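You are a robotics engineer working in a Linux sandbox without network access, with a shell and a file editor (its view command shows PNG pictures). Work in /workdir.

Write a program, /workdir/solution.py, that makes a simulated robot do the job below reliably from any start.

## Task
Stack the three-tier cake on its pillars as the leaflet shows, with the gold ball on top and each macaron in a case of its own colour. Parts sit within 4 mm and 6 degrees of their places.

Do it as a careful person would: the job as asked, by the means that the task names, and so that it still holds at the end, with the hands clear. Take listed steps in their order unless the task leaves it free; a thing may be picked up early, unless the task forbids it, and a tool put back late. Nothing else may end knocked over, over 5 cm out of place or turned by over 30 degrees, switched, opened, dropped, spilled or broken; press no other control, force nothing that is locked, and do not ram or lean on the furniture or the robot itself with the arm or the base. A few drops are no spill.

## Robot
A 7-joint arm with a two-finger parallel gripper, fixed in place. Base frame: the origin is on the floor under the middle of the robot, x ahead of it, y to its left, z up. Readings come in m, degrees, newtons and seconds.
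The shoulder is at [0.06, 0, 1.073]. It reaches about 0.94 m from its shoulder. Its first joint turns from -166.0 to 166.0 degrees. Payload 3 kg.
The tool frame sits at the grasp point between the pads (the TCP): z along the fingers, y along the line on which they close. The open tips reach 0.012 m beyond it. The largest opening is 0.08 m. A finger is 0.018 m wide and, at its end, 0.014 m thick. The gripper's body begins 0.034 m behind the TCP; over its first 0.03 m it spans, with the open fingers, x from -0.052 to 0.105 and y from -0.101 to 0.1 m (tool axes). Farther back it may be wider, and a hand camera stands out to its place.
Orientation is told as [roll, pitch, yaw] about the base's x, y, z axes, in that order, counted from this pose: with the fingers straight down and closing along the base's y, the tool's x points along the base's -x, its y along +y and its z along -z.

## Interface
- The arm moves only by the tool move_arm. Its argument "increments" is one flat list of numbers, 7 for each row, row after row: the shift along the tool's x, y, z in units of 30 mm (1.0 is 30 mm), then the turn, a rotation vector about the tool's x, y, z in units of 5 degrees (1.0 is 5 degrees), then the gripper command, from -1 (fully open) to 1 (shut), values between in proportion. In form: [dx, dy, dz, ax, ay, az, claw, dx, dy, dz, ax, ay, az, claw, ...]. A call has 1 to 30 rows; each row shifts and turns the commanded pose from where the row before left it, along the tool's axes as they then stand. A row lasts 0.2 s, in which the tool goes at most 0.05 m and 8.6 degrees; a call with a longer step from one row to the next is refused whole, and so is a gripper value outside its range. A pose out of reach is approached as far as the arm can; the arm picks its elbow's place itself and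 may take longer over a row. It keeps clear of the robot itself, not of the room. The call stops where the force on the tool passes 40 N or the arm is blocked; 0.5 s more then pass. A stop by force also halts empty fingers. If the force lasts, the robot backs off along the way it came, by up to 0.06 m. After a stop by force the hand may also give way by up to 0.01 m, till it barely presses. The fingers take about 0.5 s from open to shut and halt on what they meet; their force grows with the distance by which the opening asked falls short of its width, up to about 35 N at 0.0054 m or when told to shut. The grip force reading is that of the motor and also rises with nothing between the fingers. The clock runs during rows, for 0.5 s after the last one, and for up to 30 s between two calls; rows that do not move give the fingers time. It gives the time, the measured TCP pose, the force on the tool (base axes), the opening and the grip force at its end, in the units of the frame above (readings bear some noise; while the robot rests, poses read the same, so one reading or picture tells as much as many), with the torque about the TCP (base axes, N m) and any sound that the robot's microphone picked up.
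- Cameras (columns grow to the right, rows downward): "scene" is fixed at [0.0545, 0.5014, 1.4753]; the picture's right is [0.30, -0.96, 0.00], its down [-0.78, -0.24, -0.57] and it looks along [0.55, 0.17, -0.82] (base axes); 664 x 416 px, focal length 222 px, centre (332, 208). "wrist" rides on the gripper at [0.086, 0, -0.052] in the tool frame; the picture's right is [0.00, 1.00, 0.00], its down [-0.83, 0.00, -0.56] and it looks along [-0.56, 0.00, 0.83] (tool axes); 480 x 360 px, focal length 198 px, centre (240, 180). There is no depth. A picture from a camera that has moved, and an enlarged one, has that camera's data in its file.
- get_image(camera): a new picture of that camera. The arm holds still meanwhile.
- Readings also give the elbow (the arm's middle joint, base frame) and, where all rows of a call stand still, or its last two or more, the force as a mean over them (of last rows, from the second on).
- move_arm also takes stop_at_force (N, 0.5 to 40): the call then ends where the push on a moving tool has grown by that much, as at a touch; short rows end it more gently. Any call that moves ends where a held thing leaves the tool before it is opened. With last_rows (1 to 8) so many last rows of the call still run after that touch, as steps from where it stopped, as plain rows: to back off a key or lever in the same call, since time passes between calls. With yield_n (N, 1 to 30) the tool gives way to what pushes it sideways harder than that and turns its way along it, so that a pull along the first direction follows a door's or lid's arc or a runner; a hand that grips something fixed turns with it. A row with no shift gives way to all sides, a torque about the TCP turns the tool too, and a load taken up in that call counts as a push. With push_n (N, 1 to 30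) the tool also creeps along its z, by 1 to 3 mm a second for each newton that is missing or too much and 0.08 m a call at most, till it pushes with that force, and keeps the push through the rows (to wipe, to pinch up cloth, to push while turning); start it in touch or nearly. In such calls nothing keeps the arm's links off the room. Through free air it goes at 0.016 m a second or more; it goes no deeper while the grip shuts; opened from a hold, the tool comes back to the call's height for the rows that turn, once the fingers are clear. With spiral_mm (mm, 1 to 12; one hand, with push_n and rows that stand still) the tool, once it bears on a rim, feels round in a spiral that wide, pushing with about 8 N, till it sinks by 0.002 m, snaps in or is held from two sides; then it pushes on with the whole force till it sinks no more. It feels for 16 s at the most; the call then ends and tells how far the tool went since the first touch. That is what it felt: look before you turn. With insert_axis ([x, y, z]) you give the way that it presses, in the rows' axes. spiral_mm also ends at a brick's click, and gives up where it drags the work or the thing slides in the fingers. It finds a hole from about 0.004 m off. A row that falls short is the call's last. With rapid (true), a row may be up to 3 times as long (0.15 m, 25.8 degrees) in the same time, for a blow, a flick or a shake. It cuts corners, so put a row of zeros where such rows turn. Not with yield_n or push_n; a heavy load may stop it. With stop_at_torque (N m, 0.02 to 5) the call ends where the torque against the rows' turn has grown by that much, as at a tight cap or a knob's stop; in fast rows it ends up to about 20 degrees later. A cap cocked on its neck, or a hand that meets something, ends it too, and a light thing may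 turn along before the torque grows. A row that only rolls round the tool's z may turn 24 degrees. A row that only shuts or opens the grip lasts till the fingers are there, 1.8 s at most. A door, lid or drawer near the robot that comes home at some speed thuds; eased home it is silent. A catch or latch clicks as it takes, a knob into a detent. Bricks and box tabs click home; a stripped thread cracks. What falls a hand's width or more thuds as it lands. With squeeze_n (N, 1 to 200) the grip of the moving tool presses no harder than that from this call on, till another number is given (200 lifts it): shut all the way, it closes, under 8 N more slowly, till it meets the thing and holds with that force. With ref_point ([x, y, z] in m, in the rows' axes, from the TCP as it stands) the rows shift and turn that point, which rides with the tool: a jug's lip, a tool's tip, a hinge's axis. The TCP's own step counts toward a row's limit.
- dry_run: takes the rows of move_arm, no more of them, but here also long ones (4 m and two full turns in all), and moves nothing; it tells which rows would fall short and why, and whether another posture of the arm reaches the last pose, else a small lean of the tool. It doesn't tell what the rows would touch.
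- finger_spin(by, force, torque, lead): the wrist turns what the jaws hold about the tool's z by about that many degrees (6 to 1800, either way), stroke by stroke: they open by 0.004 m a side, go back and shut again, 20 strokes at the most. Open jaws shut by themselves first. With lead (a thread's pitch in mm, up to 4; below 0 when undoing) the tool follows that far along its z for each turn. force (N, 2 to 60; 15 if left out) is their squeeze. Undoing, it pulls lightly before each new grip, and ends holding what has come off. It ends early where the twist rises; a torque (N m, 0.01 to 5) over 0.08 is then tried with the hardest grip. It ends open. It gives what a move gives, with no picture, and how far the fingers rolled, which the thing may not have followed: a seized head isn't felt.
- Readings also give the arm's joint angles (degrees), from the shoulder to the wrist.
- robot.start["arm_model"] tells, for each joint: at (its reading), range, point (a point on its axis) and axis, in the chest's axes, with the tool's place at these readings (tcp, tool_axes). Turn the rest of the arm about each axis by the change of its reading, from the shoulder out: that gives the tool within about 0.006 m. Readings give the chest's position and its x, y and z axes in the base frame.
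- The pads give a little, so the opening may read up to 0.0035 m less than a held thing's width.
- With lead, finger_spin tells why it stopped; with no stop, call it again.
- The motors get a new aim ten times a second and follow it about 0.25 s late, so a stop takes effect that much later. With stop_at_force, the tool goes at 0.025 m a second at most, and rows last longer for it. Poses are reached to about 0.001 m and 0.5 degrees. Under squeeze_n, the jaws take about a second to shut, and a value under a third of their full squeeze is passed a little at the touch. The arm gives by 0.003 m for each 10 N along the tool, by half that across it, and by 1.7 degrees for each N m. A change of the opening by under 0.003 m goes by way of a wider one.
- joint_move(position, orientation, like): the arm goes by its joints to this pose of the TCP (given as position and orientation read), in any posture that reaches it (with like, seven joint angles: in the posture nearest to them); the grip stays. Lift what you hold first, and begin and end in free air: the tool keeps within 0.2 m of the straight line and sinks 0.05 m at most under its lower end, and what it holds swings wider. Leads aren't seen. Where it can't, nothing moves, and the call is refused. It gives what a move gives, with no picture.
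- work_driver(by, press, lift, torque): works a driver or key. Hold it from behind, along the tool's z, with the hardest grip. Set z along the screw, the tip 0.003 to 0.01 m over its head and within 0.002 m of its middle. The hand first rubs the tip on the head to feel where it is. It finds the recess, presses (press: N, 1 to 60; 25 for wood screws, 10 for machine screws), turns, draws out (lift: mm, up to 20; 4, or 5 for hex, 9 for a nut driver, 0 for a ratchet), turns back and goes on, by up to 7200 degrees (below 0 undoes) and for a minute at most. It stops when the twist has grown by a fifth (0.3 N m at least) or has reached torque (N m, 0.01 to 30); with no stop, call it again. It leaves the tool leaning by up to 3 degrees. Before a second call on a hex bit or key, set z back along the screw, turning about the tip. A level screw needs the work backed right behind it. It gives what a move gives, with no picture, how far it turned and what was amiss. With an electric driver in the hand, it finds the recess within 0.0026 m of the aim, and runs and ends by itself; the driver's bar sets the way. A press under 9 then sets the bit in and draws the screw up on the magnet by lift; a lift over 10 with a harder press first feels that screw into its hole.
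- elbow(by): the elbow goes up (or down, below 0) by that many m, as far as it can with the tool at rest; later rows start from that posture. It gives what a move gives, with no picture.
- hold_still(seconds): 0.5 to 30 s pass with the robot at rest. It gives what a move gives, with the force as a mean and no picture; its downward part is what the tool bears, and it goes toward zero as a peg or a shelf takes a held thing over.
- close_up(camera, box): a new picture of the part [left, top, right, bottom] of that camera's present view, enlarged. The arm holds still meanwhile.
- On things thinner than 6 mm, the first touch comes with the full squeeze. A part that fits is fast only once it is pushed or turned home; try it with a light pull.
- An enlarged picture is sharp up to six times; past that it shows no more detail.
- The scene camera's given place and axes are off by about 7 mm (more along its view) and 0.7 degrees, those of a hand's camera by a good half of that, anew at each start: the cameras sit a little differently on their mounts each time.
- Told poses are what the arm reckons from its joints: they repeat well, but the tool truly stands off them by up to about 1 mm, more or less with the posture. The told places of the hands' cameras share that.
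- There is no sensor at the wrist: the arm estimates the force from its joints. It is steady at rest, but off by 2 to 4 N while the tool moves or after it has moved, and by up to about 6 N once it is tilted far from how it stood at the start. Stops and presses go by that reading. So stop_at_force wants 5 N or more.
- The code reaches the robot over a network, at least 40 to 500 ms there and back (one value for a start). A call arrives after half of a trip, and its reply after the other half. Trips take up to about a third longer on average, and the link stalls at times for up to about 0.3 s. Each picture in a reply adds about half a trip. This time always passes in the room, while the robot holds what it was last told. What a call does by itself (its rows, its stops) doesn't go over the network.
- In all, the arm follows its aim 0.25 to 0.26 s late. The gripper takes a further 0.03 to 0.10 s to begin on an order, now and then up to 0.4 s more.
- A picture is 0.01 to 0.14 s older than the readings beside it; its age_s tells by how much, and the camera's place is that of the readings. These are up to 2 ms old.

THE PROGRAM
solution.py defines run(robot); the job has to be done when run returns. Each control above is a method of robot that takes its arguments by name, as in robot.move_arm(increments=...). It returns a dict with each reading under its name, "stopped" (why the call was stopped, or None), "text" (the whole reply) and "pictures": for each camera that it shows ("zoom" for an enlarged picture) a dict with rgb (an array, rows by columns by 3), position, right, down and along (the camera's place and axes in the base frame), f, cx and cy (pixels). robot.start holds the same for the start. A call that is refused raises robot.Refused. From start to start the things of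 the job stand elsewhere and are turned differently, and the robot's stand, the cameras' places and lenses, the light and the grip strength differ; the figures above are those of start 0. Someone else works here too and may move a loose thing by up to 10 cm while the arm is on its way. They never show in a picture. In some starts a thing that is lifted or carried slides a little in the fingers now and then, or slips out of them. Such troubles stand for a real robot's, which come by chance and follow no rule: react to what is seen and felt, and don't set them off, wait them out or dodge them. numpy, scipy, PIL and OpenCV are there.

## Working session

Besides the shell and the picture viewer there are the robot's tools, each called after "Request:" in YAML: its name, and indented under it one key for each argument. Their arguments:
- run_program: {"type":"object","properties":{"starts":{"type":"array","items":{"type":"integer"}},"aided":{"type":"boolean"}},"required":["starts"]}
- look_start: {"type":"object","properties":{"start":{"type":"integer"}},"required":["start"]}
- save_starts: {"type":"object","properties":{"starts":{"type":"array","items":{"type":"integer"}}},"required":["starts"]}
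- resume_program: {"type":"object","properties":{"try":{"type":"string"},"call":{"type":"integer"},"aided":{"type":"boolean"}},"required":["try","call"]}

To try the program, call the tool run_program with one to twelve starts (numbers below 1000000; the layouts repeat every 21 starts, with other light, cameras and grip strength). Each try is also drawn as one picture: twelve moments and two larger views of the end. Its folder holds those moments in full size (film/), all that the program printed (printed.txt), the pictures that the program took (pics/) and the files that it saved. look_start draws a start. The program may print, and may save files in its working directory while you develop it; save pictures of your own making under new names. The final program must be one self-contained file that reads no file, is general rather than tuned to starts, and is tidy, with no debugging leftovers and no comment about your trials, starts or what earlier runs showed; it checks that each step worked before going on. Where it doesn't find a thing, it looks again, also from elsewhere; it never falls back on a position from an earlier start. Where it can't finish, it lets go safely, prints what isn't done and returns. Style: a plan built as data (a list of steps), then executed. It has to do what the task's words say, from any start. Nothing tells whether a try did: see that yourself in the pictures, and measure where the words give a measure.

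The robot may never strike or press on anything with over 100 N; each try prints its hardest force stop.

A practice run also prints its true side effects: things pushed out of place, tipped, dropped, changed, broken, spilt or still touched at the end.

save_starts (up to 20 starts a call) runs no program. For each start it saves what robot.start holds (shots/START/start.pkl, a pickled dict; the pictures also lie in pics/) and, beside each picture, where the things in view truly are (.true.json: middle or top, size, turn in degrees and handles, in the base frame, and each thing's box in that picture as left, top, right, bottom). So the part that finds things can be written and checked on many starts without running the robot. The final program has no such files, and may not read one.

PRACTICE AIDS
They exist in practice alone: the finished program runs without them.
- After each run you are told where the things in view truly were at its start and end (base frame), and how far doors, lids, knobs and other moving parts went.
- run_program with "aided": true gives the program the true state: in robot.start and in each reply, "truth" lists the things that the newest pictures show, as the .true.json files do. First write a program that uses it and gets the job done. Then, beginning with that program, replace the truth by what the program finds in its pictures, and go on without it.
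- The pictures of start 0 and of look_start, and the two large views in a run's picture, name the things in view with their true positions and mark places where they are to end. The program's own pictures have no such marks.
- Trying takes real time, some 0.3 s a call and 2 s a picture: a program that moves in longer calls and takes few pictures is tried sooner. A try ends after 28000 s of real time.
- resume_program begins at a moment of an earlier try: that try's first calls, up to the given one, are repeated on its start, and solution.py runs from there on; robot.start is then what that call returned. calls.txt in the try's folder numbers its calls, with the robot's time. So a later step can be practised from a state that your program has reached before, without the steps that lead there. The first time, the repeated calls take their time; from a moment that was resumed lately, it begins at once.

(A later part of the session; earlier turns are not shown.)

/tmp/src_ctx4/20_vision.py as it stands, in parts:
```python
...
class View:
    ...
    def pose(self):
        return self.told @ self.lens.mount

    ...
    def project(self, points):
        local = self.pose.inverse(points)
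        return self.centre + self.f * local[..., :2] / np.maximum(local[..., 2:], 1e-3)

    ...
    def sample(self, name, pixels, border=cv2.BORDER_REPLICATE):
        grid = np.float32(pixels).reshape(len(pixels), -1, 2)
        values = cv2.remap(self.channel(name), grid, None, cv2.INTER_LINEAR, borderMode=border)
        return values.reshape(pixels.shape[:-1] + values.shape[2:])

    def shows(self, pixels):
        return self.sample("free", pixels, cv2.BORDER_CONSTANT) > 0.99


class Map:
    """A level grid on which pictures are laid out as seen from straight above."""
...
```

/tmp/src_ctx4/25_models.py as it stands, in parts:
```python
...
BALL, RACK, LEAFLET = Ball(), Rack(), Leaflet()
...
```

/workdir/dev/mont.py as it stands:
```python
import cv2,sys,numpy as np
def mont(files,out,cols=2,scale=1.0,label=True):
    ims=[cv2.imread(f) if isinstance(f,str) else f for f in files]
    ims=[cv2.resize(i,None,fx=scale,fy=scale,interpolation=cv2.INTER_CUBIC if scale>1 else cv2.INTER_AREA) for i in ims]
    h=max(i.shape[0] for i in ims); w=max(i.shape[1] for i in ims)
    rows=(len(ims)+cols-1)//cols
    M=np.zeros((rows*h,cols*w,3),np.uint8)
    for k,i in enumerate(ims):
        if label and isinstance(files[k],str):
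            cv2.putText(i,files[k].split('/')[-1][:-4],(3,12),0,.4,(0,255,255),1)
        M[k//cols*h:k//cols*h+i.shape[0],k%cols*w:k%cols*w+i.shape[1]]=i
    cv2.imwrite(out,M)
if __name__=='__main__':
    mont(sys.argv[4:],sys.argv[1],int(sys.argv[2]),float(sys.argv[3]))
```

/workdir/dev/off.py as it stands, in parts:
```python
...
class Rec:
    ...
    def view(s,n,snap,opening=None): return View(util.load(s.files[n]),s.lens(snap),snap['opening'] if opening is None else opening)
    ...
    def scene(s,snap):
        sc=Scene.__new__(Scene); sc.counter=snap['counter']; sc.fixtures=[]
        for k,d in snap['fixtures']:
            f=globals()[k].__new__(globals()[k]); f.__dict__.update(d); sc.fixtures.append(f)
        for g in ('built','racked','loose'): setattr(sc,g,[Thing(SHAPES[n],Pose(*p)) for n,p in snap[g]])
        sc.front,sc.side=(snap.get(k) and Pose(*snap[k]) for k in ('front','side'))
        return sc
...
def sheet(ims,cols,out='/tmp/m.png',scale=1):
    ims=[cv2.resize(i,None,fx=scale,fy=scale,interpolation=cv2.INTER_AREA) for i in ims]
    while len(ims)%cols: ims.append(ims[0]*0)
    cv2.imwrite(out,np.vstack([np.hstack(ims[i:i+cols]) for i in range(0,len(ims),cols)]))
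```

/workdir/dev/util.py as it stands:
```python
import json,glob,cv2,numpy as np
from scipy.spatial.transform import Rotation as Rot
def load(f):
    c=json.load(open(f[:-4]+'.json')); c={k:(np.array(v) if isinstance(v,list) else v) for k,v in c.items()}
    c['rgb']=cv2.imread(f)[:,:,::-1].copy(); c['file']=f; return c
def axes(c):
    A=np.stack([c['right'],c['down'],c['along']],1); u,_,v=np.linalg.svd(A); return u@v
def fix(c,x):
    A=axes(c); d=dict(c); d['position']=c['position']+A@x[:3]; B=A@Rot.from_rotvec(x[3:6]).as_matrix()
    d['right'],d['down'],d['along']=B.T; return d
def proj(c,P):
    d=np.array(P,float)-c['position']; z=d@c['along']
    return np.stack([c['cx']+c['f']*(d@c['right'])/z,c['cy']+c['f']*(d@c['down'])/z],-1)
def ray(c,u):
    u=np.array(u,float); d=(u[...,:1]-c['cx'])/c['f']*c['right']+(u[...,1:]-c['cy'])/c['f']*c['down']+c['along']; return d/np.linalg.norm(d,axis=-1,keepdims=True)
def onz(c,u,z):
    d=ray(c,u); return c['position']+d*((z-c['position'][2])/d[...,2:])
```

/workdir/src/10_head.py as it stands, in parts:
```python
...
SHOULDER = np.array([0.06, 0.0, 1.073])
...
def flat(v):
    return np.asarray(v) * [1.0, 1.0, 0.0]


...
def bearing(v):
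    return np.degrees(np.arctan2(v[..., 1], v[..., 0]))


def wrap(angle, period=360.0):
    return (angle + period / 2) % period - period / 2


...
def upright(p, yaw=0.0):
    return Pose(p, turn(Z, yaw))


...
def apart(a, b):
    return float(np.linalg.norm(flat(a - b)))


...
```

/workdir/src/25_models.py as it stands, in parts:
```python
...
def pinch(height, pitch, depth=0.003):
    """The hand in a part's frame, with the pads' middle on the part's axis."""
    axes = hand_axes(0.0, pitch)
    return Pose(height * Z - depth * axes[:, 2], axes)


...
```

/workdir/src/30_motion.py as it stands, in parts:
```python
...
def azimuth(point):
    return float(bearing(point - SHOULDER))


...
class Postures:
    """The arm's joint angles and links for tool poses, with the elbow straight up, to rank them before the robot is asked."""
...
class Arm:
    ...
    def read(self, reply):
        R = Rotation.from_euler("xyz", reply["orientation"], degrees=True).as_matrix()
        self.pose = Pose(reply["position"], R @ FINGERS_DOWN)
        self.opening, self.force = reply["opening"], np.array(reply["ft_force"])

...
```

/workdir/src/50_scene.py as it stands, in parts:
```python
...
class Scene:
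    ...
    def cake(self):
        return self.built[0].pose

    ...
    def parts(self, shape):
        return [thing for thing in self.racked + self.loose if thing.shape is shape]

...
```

```bash
cd /workdir && cat src/20_vision.py
```

```text
# ------------------------------------------------------------------------------------------ vision

TINTS = {"pink": (-19.0, 0.12, 19.0), "teal": (182.0, 0.22, 22.0), "yellow": (48.0, 0.24, 13.0),
         "gold": (44.0, 0.24, 24.0), "blue": (232.0, 0.3, 30.0), "wood": (32.0, 0.11, 14.0)}


class Lens:
    """What is known of a camera beyond its told data: how it sits, and the counter's colour in it."""

    def __init__(self, white):
        self.mount, self.white = Pose(), np.array(white, np.float32)


class View:
    def __init__(self, picture, lens, opening=None):
        left, _, right = np.linalg.svd(np.column_stack([picture[k] for k in ("right", "down", "along")]))
        self.told, self.lens, self.opening = Pose(picture["position"], left @ right), lens, opening
        self.f, self.centre = picture["f"], np.array([picture["cx"], picture["cy"]]) - 0.5
        self.rgb = np.asarray(picture["rgb"], np.float32)
        self.size = np.array(self.rgb.shape[1::-1])
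        self.channels = {}

    @property
    def pose(self):
        return self.told @ self.lens.mount

    @property
    def tool(self):
        return self.told @ CAMERA.inverse

    def project(self, points):
        local = self.pose.inverse(points)
        return self.centre + self.f * local[..., :2] / np.maximum(local[..., 2:], 1e-3)

    def ray(self, pixels):
        xy = (np.asarray(pixels) - self.centre) / self.f
        return unit(np.concatenate([xy, np.ones_like(xy[..., :1])], axis=-1) @ self.pose.R.T)

    def pixel_size(self, point):
        return max(float(self.pose.inverse(point)[2]), 0.01) / self.f

    def channel(self, name):
        if name not in self.channels:
            self.channels[name] = self.work_out(name).astype(np.float32)
        return self.channels[name]

    def work_out(self, name):
        if name == "free":
            return self.clear_of_hand()
        if name[0] == "pattern":
            return self.pattern(name[1])
        colour = self.rgb / self.lens.white
        r, g, b = np.moveaxis(colour / (colour.sum(axis=2, keepdims=True) + 0.15), 2, 0)
        if name == "light":
            return np.log(colour.mean(axis=2) + 0.12)
        if name == "warm":
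            return (colour[..., 0] - colour[..., 2]) / 2
        if name == "colour":
            return np.dstack([self.channel("light"), 3 * (r - g), 3 * (g - b)])
        hue, fullness, spread = TINTS[name]
        u, v = r - (g + b) / 2, 0.866 * (g - b)
        off = wrap(np.degrees(np.arctan2(v, u)) - hue) / spread
        share = np.hypot(u, v) / fullness
        return np.minimum(share, 1.0) * np.exp(-off ** 4 - (share / 2.8) ** 8)

    def pattern(self, blur):
        """The picture's detail at one scale, with the lighting evened out."""
        def smooth(image, sigma):
            free = self.channel("free")
            return cv2.GaussianBlur(image * free[..., None], (0, 0), sigma) / (cv2.GaussianBlur(free, (0, 0), sigma)[..., None] + 1e-3)

        detail = smooth(self.channel("colour"), blur) - smooth(self.channel("colour"), 4 * blur)
        return detail / np.sqrt(smooth(detail ** 2, 6 * blur) + np.square([0.03, 0.012, 0.012]))

    def clear_of_hand(self):
        mask = np.ones(self.rgb.shape[:2], np.uint8)
        if self.opening is not None:
            pieces = [[(x, side * (self.opening / 2 + y), z) for x in (-0.011, 0.011) for z, inner, outer in pair
                       for y in (inner + 0.0005, outer + 0.0015)]
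                      for pair in zip(FINGER_PROFILE, FINGER_PROFILE[1:]) for side in (-1, 1)]
            pieces.append(list(itertools.product((-0.02, 0.021), (-0.1, 0.1), (-0.033, -0.06))))
            for piece in pieces:
                cv2.fillConvexPoly(mask, cv2.convexHull(np.int32(self.project(self.tool(piece)))), 0)
        return mask

    def sample(self, name, pixels, border=cv2.BORDER_REPLICATE):
        grid = np.float32(pixels).reshape(len(pixels), -1, 2)
        values = cv2.remap(self.channel(name), grid, None, cv2.INTER_LINEAR, borderMode=border)
        return values.reshape(pixels.shape[:-1] + values.shape[2:])

    def shows(self, pixels):
        return self.sample("free", pixels, cv2.BORDER_CONSTANT) > 0.99


class Map:
    """A level grid on which pictures are laid out as seen from straight above."""

    def __init__(self, centre, half, step):
        self.step = step
        ticks = np.arange(-half, half + step / 2, step)
        self.points = np.dstack([*np.meshgrid(ticks, ticks), np.zeros((len(ticks),) * 2)]) + centre

    def draw(self, view, channel):
        """A channel of a view, and where the view shows the grid at all."""
        pixels = view.project(self.points)
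        return view.sample(channel, pixels), view.shows(pixels).astype(np.float32)

    def ring(self, inner, outer):
        """A kernel that averages over a ring."""
        reach = int(outer / self.step) + 2
        r = np.hypot(*np.mgrid[-reach:reach + 1, -reach:reach + 1]) * self.step
        kernel = np.clip(np.minimum(r - inner if inner else 1.0, outer - r) / self.step + 0.5, 0, 1)
        return np.float32(kernel / kernel.sum())

    def mean(self, image, inner, outer):
        return cv2.filter2D(np.float32(image), -1, self.ring(inner, outer), borderType=cv2.BORDER_CONSTANT)

    def bar(self, image, yaw, length, width):
        """Averages over a rectangle."""
        ticks = span(np.hypot(length, width) / 2 + self.step, self.step)
        along, across, _ = np.moveaxis(np.abs(np.dstack(np.meshgrid(ticks, ticks, [0.0])) @ turn(Z, yaw)), 2, 0)
        kernel = np.clip(np.minimum(length / 2 - along, width / 2 - across) / self.step + 0.5, 0, 1)
        return cv2.filter2D(np.float32(image), -1, np.float32(kernel / kernel.sum()), borderType=cv2.BORDER_CONSTANT)

    def fetched(self, image, offset):
        """Gives each cell the value found at an offset from it."""
        shift = np.float32([[1, 0, -offset[0] / self.step], [0, 1, -offset[1] / self.step]])
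        return cv2.warpAffine(np.float32(image), shift, image.shape[::-1])

    def peaks(self, scores, least, spacing, most):
        """The best places in a stack of scores, each with the number of its layer."""
        score, found = np.max(scores, axis=0), []
        while len(found) < most and score.max() > least:
            row, column = np.unravel_index(score.argmax(), score.shape)
            found.append((self.points[row, column], int(np.argmax([layer[row, column] for layer in scores]))))
            cv2.circle(score, (int(column), int(row)), int(spacing / self.step), -1.0, -1)
        return found


@dataclass
class Edge:
    """Points of a model's edge in one view; the channel falls along the normals, or is colour and just changes."""
    view: View
    points: np.ndarray
    normals: np.ndarray
    channel: str

    def where(self, keep):
        return Edge(self.view, self.points[keep], self.normals[keep], self.channel)


def revolved(profile, count=60):
    return np.vstack([circle(radius, z, count) for radius, z in profile])


def outline_edge(view, pose, body, channel, count=90):
    """The outline of a convex body."""
    pixels = view.project(pose(body))
    order = cv2.convexHull(np.float32(pixels), returnPoints=False)[:, 0]
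    order = np.append(order, order[0])
    sides = np.diff(pixels[order], axis=0)
    marks = np.concatenate([[0.0], np.cumsum(np.linalg.norm(sides, axis=1))])
    places = (np.arange(count) + 0.5) / count * marks[-1]
    points = np.column_stack([np.interp(places, marks, body[order, k]) for k in range(3)])
    return Edge(view, points, unit(sides[np.searchsorted(marks, places) - 1][:, ::-1] * [1, -1]), channel)


def circle_edge(view, pose, centre, radius, channel, falls=1, count=48):
    """A circle round a model's upright; the channel falls outward (1) or inward (-1)."""
    out = circle(1.0, 0.0, count)
    points = centre + radius * out
    pixels = view.project(pose(points))
    normals = unit((view.project(pose(points + 1e-4 * np.cross(Z, out))) - pixels)[:, ::-1] * [1, -1])
    sign = np.sign(np.sum(normals * (view.project(pose(points + 1e-4 * out)) - pixels), axis=1))
    return Edge(view, points, falls * sign[:, None] * normals, channel)


def step_across(edge, pixels, gap):
    """How strongly the picture changes across an edge, for any number of placings of it."""
    before, after = (edge.view.sample(edge.channel, pixels + side * gap * edge.normals) for side in (-1, 1))
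    return np.linalg.norm(before - after, axis=-1) if edge.channel == "colour" else before - after


def trace(edge, pose, reach):
    """Looks across an edge for where the picture has it: the pixels found and their weights."""
    view, size = edge.view, edge.view.pixel_size(pose(edge.points).mean(axis=0))
    pixels = view.project(pose(edge.points))
    span = max(reach / size, 2.5)
    ticks = np.arange(-int(2 * span) - 6, int(2 * span) + 7) / 2
    lines = pixels[:, None] + ticks[:, None] * edge.normals[:, None]
    along = (edge.normals[:, ::-1] * [1, -1])[:, None]
    profile = sum(view.sample(edge.channel, lines + k * along) for k in (-2, -1, 0, 1, 2)) / 5
    slope = -2 * gaussian_filter1d(profile, 2.4, axis=1, order=1, mode="nearest")
    slope = np.linalg.norm(slope, axis=2) if edge.channel == "colour" else slope
    peaked = (slope >= np.roll(slope, 1, axis=1)) & (slope >= np.roll(slope, -1, axis=1)) & (np.abs(ticks) <= span)
    worth = np.sqrt(np.maximum(slope, 0)) * np.exp(-0.5 * (ticks / span) ** 2) * peaked
    best, rows = np.clip(worth.argmax(axis=1), 1, len(ticks) - 2), np.arange(len(pixels))
    a, b, c = (slope[rows, best + k] for k in (-1, 0, 1))
    offsets = ticks[best] + np.clip(0.25 * (a - c) / np.minimum(a - 2 * b + c, -1e-9), -0.25, 0.25)
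    found = pixels + offsets[:, None] * edge.normals
    weights = np.clip((b - 0.004) / 0.03, 0, 1) * (worth.max(axis=1) > 0) * view.shows(found)
    return found, weights, size


def misses(pose, traces):
    """Weighted distances, in millimetres, between a model's edges and those traced."""
    return np.concatenate([1e3 * size * np.sqrt(weights)
                           * np.sum((edge.view.project(pose(edge.points)) - found) * edge.normals, axis=1)
                           for edge, (found, weights, size) in traces])


class Gauge:
    """Measures a shape's pose in some views, leaving out what the given solids or the shape itself hide.

    Changes of pose are shifts (mm) and turns (degrees) along a frame's axes, about a pivot on the shape.
    """

    def __init__(self, shape, views, solids=(), frame=np.eye(3), pivot=None):
        self.shape, self.views, self.solids, self.frame = shape, views, list(solids), frame
        self.pivot = shape.middle if pivot is None else pivot

    def changed(self, pose, change):
        return pose.turned(turn(self.frame @ change[3:]), pose(self.pivot)).shifted(self.frame @ change[:3] / 1e3)

    def edges(self, pose):
        solids, edges = self.solids + self.shape.solids(pose), []
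        for edge in (edge for view in self.views for edge in self.shape.edges(view, pose) if len(edge.points)):
            points = pose(edge.points)
            edges.append(edge.where(edge.view.shows(edge.view.project(points)) & ~hidden(points, edge.view.pose.p, solids)))
        return [edge for edge in edges if len(edge.points)]

    def contrast(self, pose, gap=0.0015):
        return sum(np.tanh(step_across(edge, edge.view.project(pose(edge.points)),
                                       max(gap / edge.view.pixel_size(pose.p), 1.0)) / 0.35).sum() for edge in self.edges(pose))

    def placings(self, pose, points, changes):
        """Where points of the shape come to lie after each of many changes."""
        turns = Rotation.from_rotvec(np.radians(changes[:, 3:] @ self.frame.T)).as_matrix()
        pivot = pose(self.pivot)
        return (pose(points) - pivot) @ turns.transpose(0, 2, 1) + (pivot + changes[:, :3] @ self.frame.T / 1e3)[:, None]

    def search(self, guess, ranges, gap):
        """The change out of a grid at which the edges meet the most contrast."""
        changes = np.array(list(itertools.product(*ranges)), float)
        score = np.zeros(len(changes))
        for edge in self.edges(guess):
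            edge = edge.where(slice(None, None, 2))
            pixels = edge.view.project(self.placings(guess, edge.points, changes))
            steps = step_across(edge, pixels, max(gap / edge.view.pixel_size(guess(self.shape.middle)), 1.0))
            score += np.sum(np.tanh(steps / 0.35) * edge.view.shows(pixels), axis=1)
        return changes[score.argmax()]

    def fit(self, guess, spread, reaches=(0.003, 0.0015, 0.0008), start=np.zeros(6)):
        """The pose that fits best and the share of its edges found; spread is the doubt in the guess."""
        spread, change = np.array(spread, float), np.array(start, float)
        free = spread > 0

        def pose_of(values):
            change[free] = values
            return self.changed(guess, change)

        pose = pose_of(change[free])
        for reach in reaches:
            traces = [(edge, trace(edge, pose, reach)) for edge in self.edges(pose)]
            if sum(len(edge.points) for edge, _ in traces) < 20:
                return pose, 0.0
            near = 1e3 * max(0.25 * reach, 0.5 * min(size for _, (_, _, size) in traces))

            def residuals(values):
                d = misses(pose_of(values), traces) / near
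                return np.concatenate([0.6 * np.sign(d) * np.sqrt(np.log1p(d * d)), values / spread[free]])

            pose = pose_of(least_squares(residuals, change[free], max_nfev=12).x)
        met = [(weights > 0.15) & (np.abs(misses(pose, [(edge, (found, 1.0, size))])) < max(1e3 * size, 0.7))
               for edge, (found, weights, size) in traces]
        return pose, float(np.concatenate(met).mean())



class Portrait:
    """A tier's marbling and rim in a view in which its pose is known; later views are measured against it."""

    def __init__(self, view, tier, pose):
        points, normals = tier.surface
        facing = np.sum(normals * unit(pose.inverse(view.pose.p) - points), axis=1) > 0.25
        points = points[facing & view.shows(view.project(pose(points)))]
        self.points = points[~hidden(pose(points), view.pose.p, tier.solids(pose))]
        self.view, self.pixels = view, view.project(pose(self.points))

    def fit(self, gauge, guess):
        """The pose at which the gauge's view is most like the portrait, and the likeness."""
        view, changes = gauge.views[0], np.array(list(itertools.product(*gauge.shape.slides)), float)
        pixels = view.project(gauge.placings(guess, self.points[::11], changes))
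        seen = (view.sample(("pattern", 6), pixels) * view.shows(pixels)[..., None]).reshape(len(changes), -1)
        score = unit(seen) @ self.view.sample(("pattern", 6), self.pixels[::11]).ravel()
        starts = [guess] + [gauge.changed(guess, change) for change in changes[np.argsort(-score)[:3]]]
        return max((self.refine(gauge, pose) for pose in starts), key=lambda found: found[1])

    def refine(self, gauge, pose):
        view = gauge.views[0]
        for blur in (5.0, 2.5, 1.3):
            shown = view.shows(view.project(pose(self.points)))
            if shown.mean() < 0.4:
                return pose, 0.0
            wanted = self.view.sample(("pattern", blur), self.pixels[shown]).ravel()

            def seen(changes):
                pixels = view.project(gauge.placings(pose, self.points[shown], changes))
                return view.sample(("pattern", blur), pixels).reshape(len(changes), -1)

            def slopes(change):
                return (seen(change + 0.05 * blur * np.eye(6)) - seen(change - 0.05 * blur * np.eye(6))).T / (0.1 * blur)

            change = least_squares(lambda v: seen(v[None])[0] - wanted, np.zeros(6), slopes, loss="soft_l1", f_scale=0.5, max_nfev=9).x
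            pose, likeness = gauge.changed(pose, change), float(unit(seen(change[None])[0]) @ unit(wanted))
        return pose, likeness
```

```bash
cd /workdir && cat src/40_find.py; ls dev; cat dev/trailer.py dev/off.py dev/t_plan.py dev/build.sh
```

```text
# ----------------------------------------------------------------------------------------- finders

def chart_below(view, height, step=0.002):
    """A map of what a view shows steeply enough."""
    drop = view.pose.p[2] - height
    return Map(flat(view.pose.p) + height * Z, min(1.2 * drop + 0.03, 0.55), step)


def spot_cake(view, counter):
    """Where a large blue disc stands on gold, roughly."""
    chart = Map(flat(SHOULDER) + (counter + 0.05) * Z, 1.0, 0.005)
    blue, shown = chart.draw(view, "blue")
    gold = chart.draw(view, "gold")[0] * shown
    score = np.minimum(chart.mean(blue * shown > 0.5, 0, 0.08), 1.5 * chart.mean(gold > 0.5, 0.095, 0.16))
    return [flat(p) + counter * Z for p, _ in chart.peaks([score], 0.22, 0.3, 1)]


def spot_sockets(tier, view, chart, least=0.45):
    """Poses at which a tier's four dark sockets show on a map at the height of its top."""
    light, shown = chart.draw(view, "light")
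    inner, outer = tier.ring
    darkness = np.tanh(2 * (chart.mean(light, inner, outer + 0.002) - chart.mean(light, 0, inner - 0.003))) * shown
    darkness = cv2.GaussianBlur(np.sqrt(np.maximum(darkness, 0)), (0, 0), 0.0012 / chart.step)
    yaws = range(0, 90, 3)
    scores = [np.prod([chart.fetched(darkness, turn(Z, yaw) @ socket) for socket in tier.sockets], axis=0) ** 0.5
              for yaw in yaws]
    return [upright(p - tier.height * Z, yaws[k]) for p, k in chart.peaks(scores, least, 0.08, 2)]


def spot_discs(view, colour, height, radius, cake):
    """Where patches of a colour and size lie off the cake board."""
    chart = chart_below(view, height)
    tint = np.prod(chart.draw(view, colour), axis=0) * (np.linalg.norm(flat(chart.points - cake.p), axis=2) > BOTTOM.BOARD + 0.004)
    score = chart.mean(tint, 0, radius) - 2.4 * chart.mean(tint, 1.7 * radius + 0.01, 1.7 * radius + 0.018)
    return [p for p, _ in chart.peaks([score], 0.3, 2.6 * radius, 16)]


def spot_rack(view, counter):
    chart = chart_below(view, counter + 0.025, 0.004)
    wood = np.prod(chart.draw(view, "wood"), axis=0)
    length, width, _ = np.subtract(RACK.HIGH, RACK.LOW)
    yaws = range(0, 180, 4)
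    scores = [2.2 * chart.bar(wood, yaw, length, width) - 2.0 * chart.bar(wood, yaw, length + 0.04, width + 0.04) for yaw in yaws]
    return [upright(flat(p) + counter * Z, yaws[k]) for p, k in chart.peaks(scores, 0.25, 0.15, 2)]


def measure_rack(view, guess, solids):
    """The rack's pose, turned so that its row of gold pillars is where the picture has it."""
    gauge = Gauge(RACK, [view], solids)
    start = gauge.search(guess, (span(9, 3), span(9, 3), [0], [0], [0], span(6, 2)), 0.003)
    pose, support = gauge.fit(guess, (10, 10, 0, 0, 0, 6), start=start)

    def gold_row(candidate):
        tops = np.array([(candidate @ place)(z * Z) for shape, place in RACK.stock() if shape is SHORT for z in (0.07, 0.08, 0.09)])
        return view.sample("yellow", view.project(tops)).mean()

    return max((pose, pose @ upright(np.zeros(3), 180)), key=gold_row), support


def measure_loose(shape, views, guess, solids, reach=0.009):
    """Measures a part that rests near a guessed pose."""
    gauge, shifts = Gauge(shape, views, solids), span(reach * 1e3, 1.5)
    start = gauge.search(guess, (shifts, shifts, [0], [0], [0], [0]), 0.0015)
    if isinstance(shape, Tier):
        return gauge.fit(guess, (10, 10, 1, 0.7, 0.7, 4 * (len(shape.sockets) > 1)), start=start)
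    return gauge.fit(guess, (10, 10, 2.5, 5, 5, 5), start=start)


def measure_ball(views, centre, solids):
    """Measures a ball that lies on its stick, whichever way that points."""
    axes = turn(Y, 74.0)
    guess, gauge = Pose(centre - axes @ BALL.middle, axes), Gauge(BALL, views, solids)
    poses = [guess.turned(turn(Z, yaw), centre) for yaw in range(0, 360, 20)]
    starts = [gauge.search(pose, (span(4, 2), span(4, 2), [0], [0], [0], span(10, 2.5)), 0.0015) for pose in poses]
    ranked = sorted((gauge.changed(pose, start) for pose, start in zip(poses, starts)), key=gauge.contrast)
    return max((gauge.fit(pose, (10, 10, 2.5, 4, 4, 8)) for pose in ranked[-2:]), key=lambda found: found[1])


def measure_feet(tier, views, pose, solids):
    """The tier's pose, turned to where low views show its feet."""
    gauge = Gauge(Feet(tier), views, solids)
    guess = max((pose @ upright(np.zeros(3), yaw) for yaw in np.arange(-45, 45, 2.0)), key=lambda p: gauge.contrast(p, 0.001))
    seen, support = gauge.fit(guess, (0.7, 0.7, 0.5, 0, 0, 3), (0.0015, 0.0008))
    return pose @ upright(np.zeros(3), seen.yaw - pose.yaw), support


def landmarks(views):
    """Points in space of the features that two views share."""
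    sift, seen, points = cv2.SIFT_create(1500, contrastThreshold=0.015), [], [np.zeros((0, 3))]
    for view in views:
        grey, free = (cv2.resize(np.uint8(image), None, fx=2, fy=2, interpolation=cv2.INTER_CUBIC)
                      for image in (view.rgb.mean(axis=2), view.channel("free")))
        keys, marks = sift.detectAndCompute(grey, free)
        if len(keys) > 10:
            seen.append((view.pose.p, view.ray((np.array([key.pt for key in keys]) - 0.5) / 2), marks))
    for (a, rays_a, marks_a), (b, rays_b, marks_b) in itertools.combinations(seen, 2):
        pairs = np.array([(m.queryIdx, m.trainIdx) for m, n in cv2.BFMatcher().knnMatch(marks_a, marks_b, k=2)
                          if m.distance < 0.8 * n.distance], int).reshape(-1, 2)
        u, v = rays_a[pairs[:, 0]], rays_b[pairs[:, 1]]
        normal = np.cross(u, v)
        size = np.maximum(np.sum(normal * normal, axis=1), 1e-9)
        s, t = (np.sum(np.cross(b - a, ray) * normal, axis=1) / size for ray in (v, u))
        p, q = a + s[:, None] * u, b + t[:, None] * v
        points.append(((p + q) / 2)[(np.linalg.norm(p - q, axis=1) < 0.003) & (size > 0.02) & (s > 0.1) & (t > 0.1)])
    return np.vstack(points)


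def find_leaflet(views, cake):
    """The pose of the steep, printed sheet behind the cake, or None."""
    points = landmarks(views)
    points = points[(points[:, 2] > cake.p[2] + 0.025) & (np.linalg.norm(flat(points - cake.p), axis=1) > 0.17)]
    if len(points) < 40:
        return None
    a, b, c = points[np.random.default_rng(0).integers(len(points), size=(3, 1500))]
    normals = unit(np.cross(b - a, c - a))
    on_plane = np.abs(normals @ points.T - np.sum(normals * a, axis=1)[:, None]) < 0.004
    points = points[on_plane[np.argmax(on_plane.sum(axis=1) * (np.linalg.norm(flat(normals), axis=1) > 0.6))]]
    if len(points) < 40:
        return None
    middle = points.mean(axis=0)
    normal = np.linalg.svd(points - middle, full_matrices=False)[2][2]
    normal = normal * np.sign(normal @ (SHOULDER - middle))
    along = unit(np.cross(Z, normal))
    up = np.cross(normal, along)
    guess = Pose(middle - up * (middle[2] - cake.p[2]) / up[2], np.column_stack([along, up, normal]))
    gauge = Gauge(LEAFLET, views, frame=guess.R)
    return gauge.changed(guess, gauge.search(guess, (span(120, 2), [0], [0], [0], [0], [0]), 0.004))


def find_brink(views, solids, origin, yaws, stretch):
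    """The clearest edge of the counter that has one of these directions, some way out from a point on the counter."""
    found = []
    for yaw, distance in itertools.product(yaws, (0.2, 0.35, 0.5)):
        guess = upright(origin - distance * heading(yaw + 90), yaw)
        gauge = Gauge(Brink(*stretch), views, solids, guess.R)
        turns = span(8, 1) if len(yaws) > 1 else [0]
        found.append(gauge.changed(guess, gauge.search(guess, ([0], span(80, 4), [0], [0], [0], turns), 0.006)))
    best = max(found, key=lambda pose: gauge.contrast(pose, 0.006))
    pose, support = Gauge(gauge.shape, views, solids, best.R).fit(best, (0, 6, 0, 0, 0, len(yaws) > 1), (0.008, 0.004))
    return pose if support > 0.4 else None


def calibrate(lens, views, cake):
    """Finds how the hand camera sits, and with it the bottom tier, from views of the sockets."""
    traces, clear = [], 0
    for view in views:
        gauge = Gauge(SOCKETS, [view])
        for rough in spot_sockets(BOTTOM, view, Map(cake(BOTTOM.height * Z), 0.1, 0.001), 0.2)[:1]:
            rough = upright(rough.p, cake.yaw + wrap(rough.yaw - cake.yaw, 90))
            seen, support = gauge.fit(rough, (9, 9, 9, 1, 1, 3), (0.002, 0.0012, 0.0007))
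            if support > 0.7:
                traces, clear = traces + [(edge, trace(edge, seen, 0.0006)) for edge in gauge.edges(seen)], clear + 1
    if clear < 4:
        raise Trouble("the bottom tier's sockets aren't clear in the pictures")

    def apply(values):
        lens.mount = Pose(values[:3] / 1e3, turn(values[3:6]))
        return upright(cake.p + values[6:9] / 1e3, cake.yaw + values[9])

    doubt, values = np.array([4, 4, 6, 0.4, 0.4, 0.4, 50, 50, 50, 10]), np.zeros(10)
    for near in (5.0, 0.4):
        values = least_squares(lambda v: np.r_[misses(apply(v), traces), 0.3 * v / doubt], values,
                               loss="soft_l1", f_scale=near).x
    if np.median(np.abs(misses(apply(values), traces))) > 0.4:
        raise Trouble("the views of the bottom tier disagree")
    return apply(values)


def counter_colour(view, centre):
    points = np.vstack([circle(radius, 0.0, 120) for radius in np.arange(0.165, 0.25, 0.01)]) + centre
    pixels = view.project(points)
    u, v = pixels[view.shows(pixels)].round().astype(int).T
    colours = view.rgb[v, u]
    colours = colours[colours.sum(axis=1) > np.percentile(colours.sum(axis=1), 35)]
    return np.float32(np.median(colours, axis=0))


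def read_cases(view, cake):
    """The colour of each of the six cases and its place on the bottom tier; yellow is what is neither pink nor teal."""
    def tints(first):
        places = BOTTOM.CASE_CIRCLE * heading(first + 60.0 * np.arange(6)) + BOTTOM.CASE_FLOOR * Z
        pixels = view.project(cake(places[:, None] + circle(0.012, 0.0, 12)))
        return places, np.array([view.sample(colour, pixels).mean(axis=1) for colour in ("pink", "teal")])

    places, shares = max((tints(first) for first in (15.0, 45.0)), key=lambda found: found[1].sum())
    colours = [("pink", "teal")[share.argmax()] if share.max() > 0.3 else "yellow" for share in shares.T]
    if any(colours.count(colour) != 2 for colour in MACARONS):
        raise Trouble("the cases' colours aren't clear")
    return list(zip(colours, places))

ba.py
base.py
build.sh
cals.pkl
collect.py
dims.py
dims2.py
mont.py
off.py
stats.py
t_cal.py
t_plan.py
trailer.py
util.py

# ======== dev logging ========
import time as _time, traceback as _tb, pickle as _pk
_LOG=open('log.txt','w'); _S={'truth':{}, 'n':0,'t':0}
np.set_printoptions(precision=1,suppress=True,linewidth=200)
_REC={'truth':[],'items':[]}
_vi=View.__init__
def _vinit(self,*a,**k): _vi(self,*a,**k); self.n=len(_REC['truth'])-1
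View.__init__=_vinit
def _p(p): return (p.p.copy(),p.R.copy())
def _snap(h):
    sc=h.scene; g=lambda G:[(t.shape.name,_p(t.pose)) for t in G]
    return dict(counter=sc.counter,fixtures=[(type(f).__name__,dict(f.__dict__)) for f in sc.fixtures],built=g(sc.built),racked=g(sc.racked),loose=g(sc.loose),held=g([h.held]) if h.held else None,aim=_p(h.arm.aim),pose=_p(h.arm.pose),opening=h.arm.opening,white=h.lens.white,mount=_p(h.lens.mount),front=sc.front and _p(sc.front),side=sc.side and _p(sc.side),n=_S['n'],pic=len(_REC['truth'])-1)
def _ser(x):
    if isinstance(x,View): return ('view',x.n,x.opening)
    if isinstance(x,Pose): return ('pose',_p(x))
    if isinstance(x,Thing): return ('thing',x.shape.name,_p(x.pose))
    if isinstance(x,Shape): return ('shape',x.name)
    if isinstance(x,Grip): return ('grip',_p(x.pose))
    if isinstance(x,(Drum,Block)): return ('solid',)
    if isinstance(x,Step): return ('step',x.label)
    if isinstance(x,(list,tuple)): return [_ser(y) for y in x]
    return x
def _log(*a): print(f"[{_S['n']} p{len(_REC['truth'])-1}]",*a,file=_LOG,flush=True)
def _f(p): return f"{p.p*1e3} yaw {p.yaw:.1f} lean {p.lean:.1f}"
def _h(p): return f"{p.p*1e3} r {apart(p.p,SHOULDER):.2f} q {Postures([p]).angles[0].round()[[0,4,5,6]]} lean {angle_between(p.axis,-Z):.0f}"
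def _err(shape,pose):
    nm=shape.name.replace('gold ','chocolate '); c=pose(.036*Z) if shape is BALL else pose(shape.middle)
    T=[t for t in _S.get('now',[]) if t['name']==nm]
    if not T: return 'no truth'
    t=min(T,key=lambda t:np.linalg.norm(np.array(t['centre'])-c))
    return f"err {(c-t['centre'])*1e3} tilt {pose.lean:.1f}/{t['tilt']}"+(f" dyaw {wrap(pose.yaw-t['yaw']-45,90):.1f}" if isinstance(shape,Tier) else '')
class _Spy:
    def __init__(s,r): s._r=r; s.start=r.start; s.Refused=r.Refused
    def __getattr__(s,k):
        f=getattr(s._r,k)
        def g(**kw):
            r=f(**kw); _S['n']+=1; _S['t']=r.get('time_s',_S['t'])
            if r.get('pictures'): _S['now']=r.get('truth',[]); _REC['truth'].append(_S['now'])
            if r.get('stopped'): _log('   stopped:',str(r['stopped'])[:110],r.get('ft_force'))
            snd=[l for l in r.get('text','').split('\n') if 'sound' in l.lower() or 'heard' in l.lower()]
            if snd and k!='dry_run': _log('   ',snd)
            if k=='dry_run' and 'would fall short' in r: _log('   dry:',r['text'][:200].replace('\n',' | '))
            _S['last']=r; _S['g']=r.get('grip_force',_S.get('g'))
            return r
        return g
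def _wrap(cls,name,after):
    f=getattr(cls,name)
    def g(self,*a,**k):
        t=_time.process_time()
        h=getattr(self,'hand',self); item=dict(name=name,args=_ser(a),before=_snap(h))
        try: r=f(self,*a,**k)
        except Trouble as e:
            _log(name,'TROUBLE',type(e).__name__,e); item['trouble']=str(e); _REC['items'].append(item); raise
        if name!='travel': item.update(result=_ser(r),after=_snap(h),args_after=_ser(a)); _REC['items'].append(item)
        m=after(self,r,*a,**k)
        if m: _log(name,m,f'({_time.process_time()-t:.1f})')
        return r
    setattr(cls,name,g)
_fit=Gauge.fit
def _gfit(self,*a,**k):
    r=_fit(self,*a,**k); _S.setdefault('sup',[]).append(round(r[1],2)); return r
Gauge.fit=_gfit
_pf=Portrait.fit
def _pfit(self,*a):
    r=_pf(self,*a); _S['sup'].append(round(r[1],2)); return r
Portrait.fit=_pfit
_wrap(Job,'survey',lambda s,r:f"cake {_f(s.scene.cake)} mount {s.hand.lens.mount.p*1e3} loose {sorted(t.shape.name[:4] for t in s.scene.loose)} racked {len(s.scene.racked)} fixtures {len(s.scene.fixtures)}")
_wrap(Job,'remeasure',lambda s,r,t,*a,**k:f"{t.shape.name} {r} {_S['sup'][-2:]} {_err(t.shape,t.pose)}")
_wrap(Job,'find_feet',lambda s,r,t:f"{_S['sup'][-2:]} {_err(t.shape,t.pose)}")
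_wrap(Job,'choose_grips',lambda s,r,t,*a:f"{len(r)} {_h(t.pose@r[0].pose) if r else ''}")
_wrap(Job,'reach_for',lambda s,r,t,*a:f"{_S['sup'][-1]} F {s.arm.force}" if isinstance(t.shape,Tier) else None)
_wrap(Job,'measure_held',lambda s,r:f"{_S['sup'][-2:]} open {s.arm.opening*1e3:.1f} g{_S.get('g')} in hand {s.hand.held.middle*1e3} axis {np.degrees(np.arcsin(s.hand.held.pose.axis[:2]))} {_err(s.hand.held.shape,s.hand.load.pose)}")
_wrap(Job,'track',lambda s,r,b,v:f"{_S['sup'][-1]} moved {(r.p-b.pose.p)*1e3} {r.yaw-b.pose.yaw:.1f}")
_wrap(Job,'lower',lambda s,r,t,d:f"{r} off {(s.hand.load.pose.p-t.p)*1e3} F {s.arm.force} hand {_h(s.arm.pose)}")
_wrap(Job,'check',lambda s,r,st,t:f"{_S['sup'][-1]} off seat {((s.scene.tier(st.base).pose@st.seat).inverse(t.middle)-t.shape.middle)*1e3} {_err(t.shape,t.pose)}")
_wrap(Job,'plan_slide',lambda s,r,t,*a:f"from {s.scene.front.inverse(t.pose.p)*1e3} yaw {t.pose.yaw:.0f} to "+(f"{s.scene.front.inverse(r[0].p)*1e3} yaw {r[0].yaw:.0f} grip {bearing(t.pose.R@r[1].pose.p)+45:.0f}" if r else 'None'))
_wrap(Job,'slide',lambda s,r,t,v,p,g:f"off {(s.scene.loose[-1].pose.p-p.p)*1e3} {s.scene.loose[-1].pose.yaw-p.yaw:.1f}")
_wrap(Job,'put_down',lambda s,r,p:f"{s.scene.loose[-1].shape.name} {s.scene.front.inverse(s.scene.loose[-1].middle)*1e3}")
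_wrap(Job,'grasp',lambda s,r,t,*a:f"{_h(s.arm.pose)} real q {_S['last'].get('joint angles')} open {s.arm.opening*1e3:.1f}" if isinstance(t.shape,Tier) or t.shape is BALL else None)
_wrap(Hand,'travel',lambda *a,**k:None)
_wrap(Job,'locate',lambda *a,**k:None)
_wrap(Job,'let_go',lambda s,r:' '.join(f"{t['centre']} t{t['tilt']}" for t in _S['last'].get('truth',[]) if t['name']==r.shape.name.replace('gold ','chocolate ') and np.linalg.norm(t['centre']-r.middle)<.03))
_do=Job.do
def _jdo(self,step):
    _log('==',step.label)
    try: return _do(self,step)
    except Trouble as e: _log('TROUBLE',type(e).__name__,e); raise
Job.do=_jdo
_run=run
def run(robot):
    t=_time.time()
    try: _run(_Spy(robot))
    except Exception: print(_tb.format_exc()[-900:]); _log(_tb.format_exc())
    _REC['start']={k:v for k,v in robot.start.items() if k!='pictures'}; _pk.dump(_REC,open('rec.pkl','wb'))
    _log('end real',round(_time.time()-t),'cpu',round(_time.process_time()))
import sys,glob,json,time,pickle; sys.path.insert(0,'/workdir/dev')
for f in sorted(glob.glob('/workdir/src/[1-8]*.py')): exec(compile(open(f).read(),f,'exec'))
import util
from mont import mont
np.set_printoptions(precision=4,suppress=True,linewidth=170)
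def truth0(s): return json.load(open(f'/workdir/shots/{s}/pics/000_scene.true.json'))['things']
def canvas(view,scale=1): return cv2.resize(np.uint8(view.rgb[:,:,::-1]),None,fx=scale,fy=scale,interpolation=cv2.INTER_CUBIC)
def overlay(view,shape,pose,scale=1,col=(0,255,0),im=None,solids=()):
    if im is None: im=canvas(view,scale)
    for e in Gauge(shape,[view],solids).edges(pose):
        for u in view.project(pose(e.points)): cv2.circle(im,tuple(np.int32(((u+.5)*scale-.5)*8)),5,col,-1,cv2.LINE_AA,3)
    return im
def survey_views(s):
    cal=pickle.load(open('/workdir/dev/cals.pkl','rb'))[s]
    lens=Lens(cal[2]); lens.mount=Pose(cal[0],cal[1])
    fs=sorted(glob.glob(f'/workdir/runs/009_start{s}/pics/*.png'))
    V=[View(util.load(f),lens,.08) for f in fs[1:]]
    return V,upright(cal[3],cal[4])

SHAPES={s.name:s for s in [*MACARONS.values(),LONG,SHORT,BOTTOM,SOCKETS,MIDDLE,TOP,BALL,RACK]}
class Rec:
    def __init__(s,d):
        s.d=d; r=pickle.load(open(d+'/rec.pkl','rb')); s.items=r['items']; s.truth=r['truth']; s.start=r.get('start')
        s.files=[f for f in sorted(glob.glob(d+'/pics/*.png'),key=lambda f:int(f.split('/')[-1].split('_')[0])) if not f.split('/')[-1].startswith('000')]
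    def lens(s,snap):
        l=Lens(snap['white']); l.mount=Pose(*snap['mount']); return l
    def view(s,n,snap,opening=None): return View(util.load(s.files[n]),s.lens(snap),snap['opening'] if opening is None else opening)
    def un(s,x,snap):
        if isinstance(x,list): return [s.un(y,snap) for y in x]
        if isinstance(x,tuple):
            if x[0]=='view': return s.view(x[1],snap,x[2])
            if x[0]=='pose': return Pose(*x[1])
            if x[0]=='thing': return Thing(SHAPES[x[1]],Pose(*x[2]))
            if x[0]=='shape': return SHAPES[x[1]]
        return x
    def scene(s,snap):
        sc=Scene.__new__(Scene); sc.counter=snap['counter']; sc.fixtures=[]
        for k,d in snap['fixtures']:
            f=globals()[k].__new__(globals()[k]); f.__dict__.update(d); sc.fixtures.append(f)
        for g in ('built','racked','loose'): setattr(sc,g,[Thing(SHAPES[n],Pose(*p)) for n,p in snap[g]])
        sc.front,sc.side=(snap.get(k) and Pose(*snap[k]) for k in ('front','side'))
        return sc
    def true(s,n,shape,near):
        T=[t for t in s.truth[n] if t['name']==shape.name.replace('gold ','chocolate ')]
        return min(T,key=lambda t:np.linalg.norm(np.array(t['centre'])-near)) if T else None
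def sheet(ims,cols,out='/tmp/m.png',scale=1):
    ims=[cv2.resize(i,None,fx=scale,fy=scale,interpolation=cv2.INTER_AREA) for i in ims]
    while len(ims)%cols: ims.append(ims[0]*0)
    cv2.imwrite(out,np.vstack([np.hstack(ims[i:i+cols]) for i in range(0,len(ims),cols)]))
exec(open('/workdir/dev/off.py').read())
np.set_printoptions(precision=0,suppress=True)
class RB:
    def __init__(s,st): s.start=st
for s in range(10):
    R=Rec(f'runs/012_start{s}'); it=[i for i in R.items if i['name']=='survey'][0]; sn=it['after']; sc=R.scene(sn); cake=sc.cake
    V=[R.view(n,sn) for n in range(sn['pic']-4,sn['pic']+1)]
    sc.note_edges(V)
    job=Job(RB(pickle.load(open(f'shots/{s}/start.pkl','rb')))); job.scene=job.hand.scene=sc
    plan=make_plan([('pink',BOTTOM.CASE_CIRCLE*heading(15+60.*k)+.012*Z) for k in range(6)])
    sc.loose=[t for t in sc.loose if not isinstance(t.shape,Macaron)]
    sc.built+=[Thing(p.shape,cake@p.seat) for p in plan[:10]]
    seat=cake@plan[10].seat; mid=sc.parts(MIDDLE)[0]; top=sc.parts(TOP)[0]
    C=upright(cake.p,-45).inverse
    t=time.time(); out=[f'{s} mid {C(mid.pose.p)[:2]*1e3} top {C(top.pose.p)[:2]*1e3}']
    job.locate=lambda sh:(sc.parts(sh)[0],None)
    def pk(th,v,g): out.append(f'grips {len(g)}'); job.th=th
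    def pd(pl): job.th.pose=pl[0]; out.append(f'{job.th.shape.name[:4]}->{C(job.th.middle)[:2]*1e3}')
    def sl(th,v,pl,g):
        out.append(f'drag {bearing(C.R@th.pose.R@g.pose.p):.0f} to {C(pl.p)[:2]*1e3} turn {wrap(pl.yaw-th.pose.yaw):.0f} q {Postures([pl@g.pose]).angles[0][3:6]}'); th.pose=pl
    job.pick_up=pk; job.put_down=pd; job.slide=sl
    try: job.fetch(plan[10])
    except Trouble as e: out.append(str(e))
    print(*out,round(time.time()-t))
    ball=sc.parts(BALL)
    if ball:
        t=time.time(); sc.racked=sc.racked[:1]
        sc.loose=ball; b=ball[0]; m=Thing(MIDDLE,seat); tp=Thing(TOP,seat@plan[15].seat); sc.built+=[m,tp]
        out=[f'   ball {C(b.middle)[:2]*1e3}']
        try: job.fetch(plan[16])
        except Trouble as e: out.append(str(e))
        print(*out,round(time.time()-t))
#!/bin/bash
# build.sh [extra dev files...]
cd /workdir; cat src/*.py "$@" > solution.py; python3 -m py_compile solution.py && wc -l solution.py
```

```bash
cd /workdir && cat > /tmp/t1.py <<'E'
exec(open('/workdir/dev/off.py').read())
np.set_printoptions(precision=0,suppress=True)
for s in range(10):
    R=Rec(f'runs/012_start{s}'); it=[i for i in R.items if i['name']=='survey'][0]; sn=it['after']; sc=R.scene(sn); cake=sc.cake
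    b=sc.parts(BALL)
    print(s,'cake r %.2f az %.0f'%(apart(cake.p,SHOULDER),azimuth(cake.p)),[('ball r %.3f az %.0f stick rel %.0f'%(apart(t.middle,SHOULDER),azimuth(t.middle),wrap(bearing(-t.pose.axis)-azimuth(t.middle)))) for t in b], 'mac r',np.array(sorted(apart(t.middle,SHOULDER)*100 for t in sc.loose if isinstance(t.shape,Macaron))))
# reach vs lean
for yaw in (0,180,45,135,-45,-135):
  out=[]
  for p in range(0,61,10):
    pp=-p if abs(yaw)<90 else p
    rs=np.arange(.7,1,.005)
    poses=[upright(flat(SHOULDER)+r*X+.74*Z,yaw)@pinch(.016,pp,.005) for r in rs]
    ok=np.isfinite(Postures(poses).strain)
    out.append(rs[ok].max()*1e3 if ok.any() else 0)
  print(yaw,np.array(out))
E
python3 /tmp/t1.py
```

```text
0 cake r 0.51 az 59 ['ball r 0.556 az 16 stick rel -35'] mac r [40. 44. 49. 58. 59. 60. 62. 73. 77. 77.]
1 cake r 0.56 az 58 ['ball r 0.559 az 8 stick rel 1'] mac r [40. 42. 48. 48. 54. 70. 71.]
2 cake r 0.55 az 69 ['ball r 0.533 az 46 stick rel 128'] mac r [39. 51. 53. 58. 59. 62. 71. 77.]
3 cake r 0.55 az 37 ['ball r 0.816 az 27 stick rel 87'] mac r [55. 60. 66. 68. 72. 79. 80. 94. 95.]
4 cake r 0.55 az 47 ['ball r 0.582 az 15 stick rel 170'] mac r [44. 54. 56. 63. 65. 70. 73. 78. 82. 86. 87. 91.]
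5 cake r 0.51 az 59 ['ball r 0.565 az 21 stick rel 80'] mac r [37. 46. 51. 60. 64. 70. 70. 80. 82.]
6 cake r 0.55 az 47 ['ball r 0.838 az 24 stick rel -115'] mac r [43. 55. 56. 58. 65. 65. 67. 67. 67. 70. 82.]
7 cake r 0.55 az 47 ['ball r 0.870 az 29 stick rel 88'] mac r [50. 56. 58. 65. 70. 86.]
8 cake r 0.51 az 59 ['ball r 0.772 az 30 stick rel -86'] mac r [37. 46. 49. 57. 60. 63. 71.]
9 cake r 0.58 az 63 ['ball r 0.606 az 25 stick rel -110'] mac r [42. 42. 43. 49. 53. 68. 80. 83.]
0 [795. 825. 855. 875. 890. 890. 885.]
180 [795. 825. 855. 875. 890. 890. 885.]
45 [795. 815. 835. 850. 860. 865. 870.]
135 [795. 815. 835. 850. 860. 865. 870.]
-45 [795. 815. 835. 850. 860. 865. 870.]
-135 [  0.   0. 775. 850. 860. 865. 870.]
```

```bash
cd /workdir && cat > /tmp/t2.py <<'E'
exec(open('/workdir/dev/off.py').read())
ims=[]
for s in (0,1,3,4,7,9):
    R=Rec(f'runs/012_start{s}'); it=[i for i in R.items if i['name']=='survey'][0]; sn=it['after']; sc=R.scene(sn); cake=sc.cake
    V=[R.view(n,sn) for n in range(sn['pic']-4,sn['pic']+1)]
    m=Map(np.zeros(3),0.6,0.002); m.points=upright(cake.p,-45)(m.points[::-1][100:450])
    acc=np.zeros(m.points.shape,np.float32); best=np.full(m.points.shape[:2],9.)
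    for v in V:
        px=v.project(m.points); v.channels['rgb']=v.rgb
        im=v.sample('rgb',px); sh=v.shows(px)
        d=np.linalg.norm(flat(m.points-v.pose.p),axis=2)+9*(~sh)
        acc[d<best]=im[d<best]; best=np.minimum(best,d)
    ims.append(np.uint8(acc[:,:,::-1]))
sheet(ims,2)
E
python3 /tmp/t2.py
```

```text
(no output)
```

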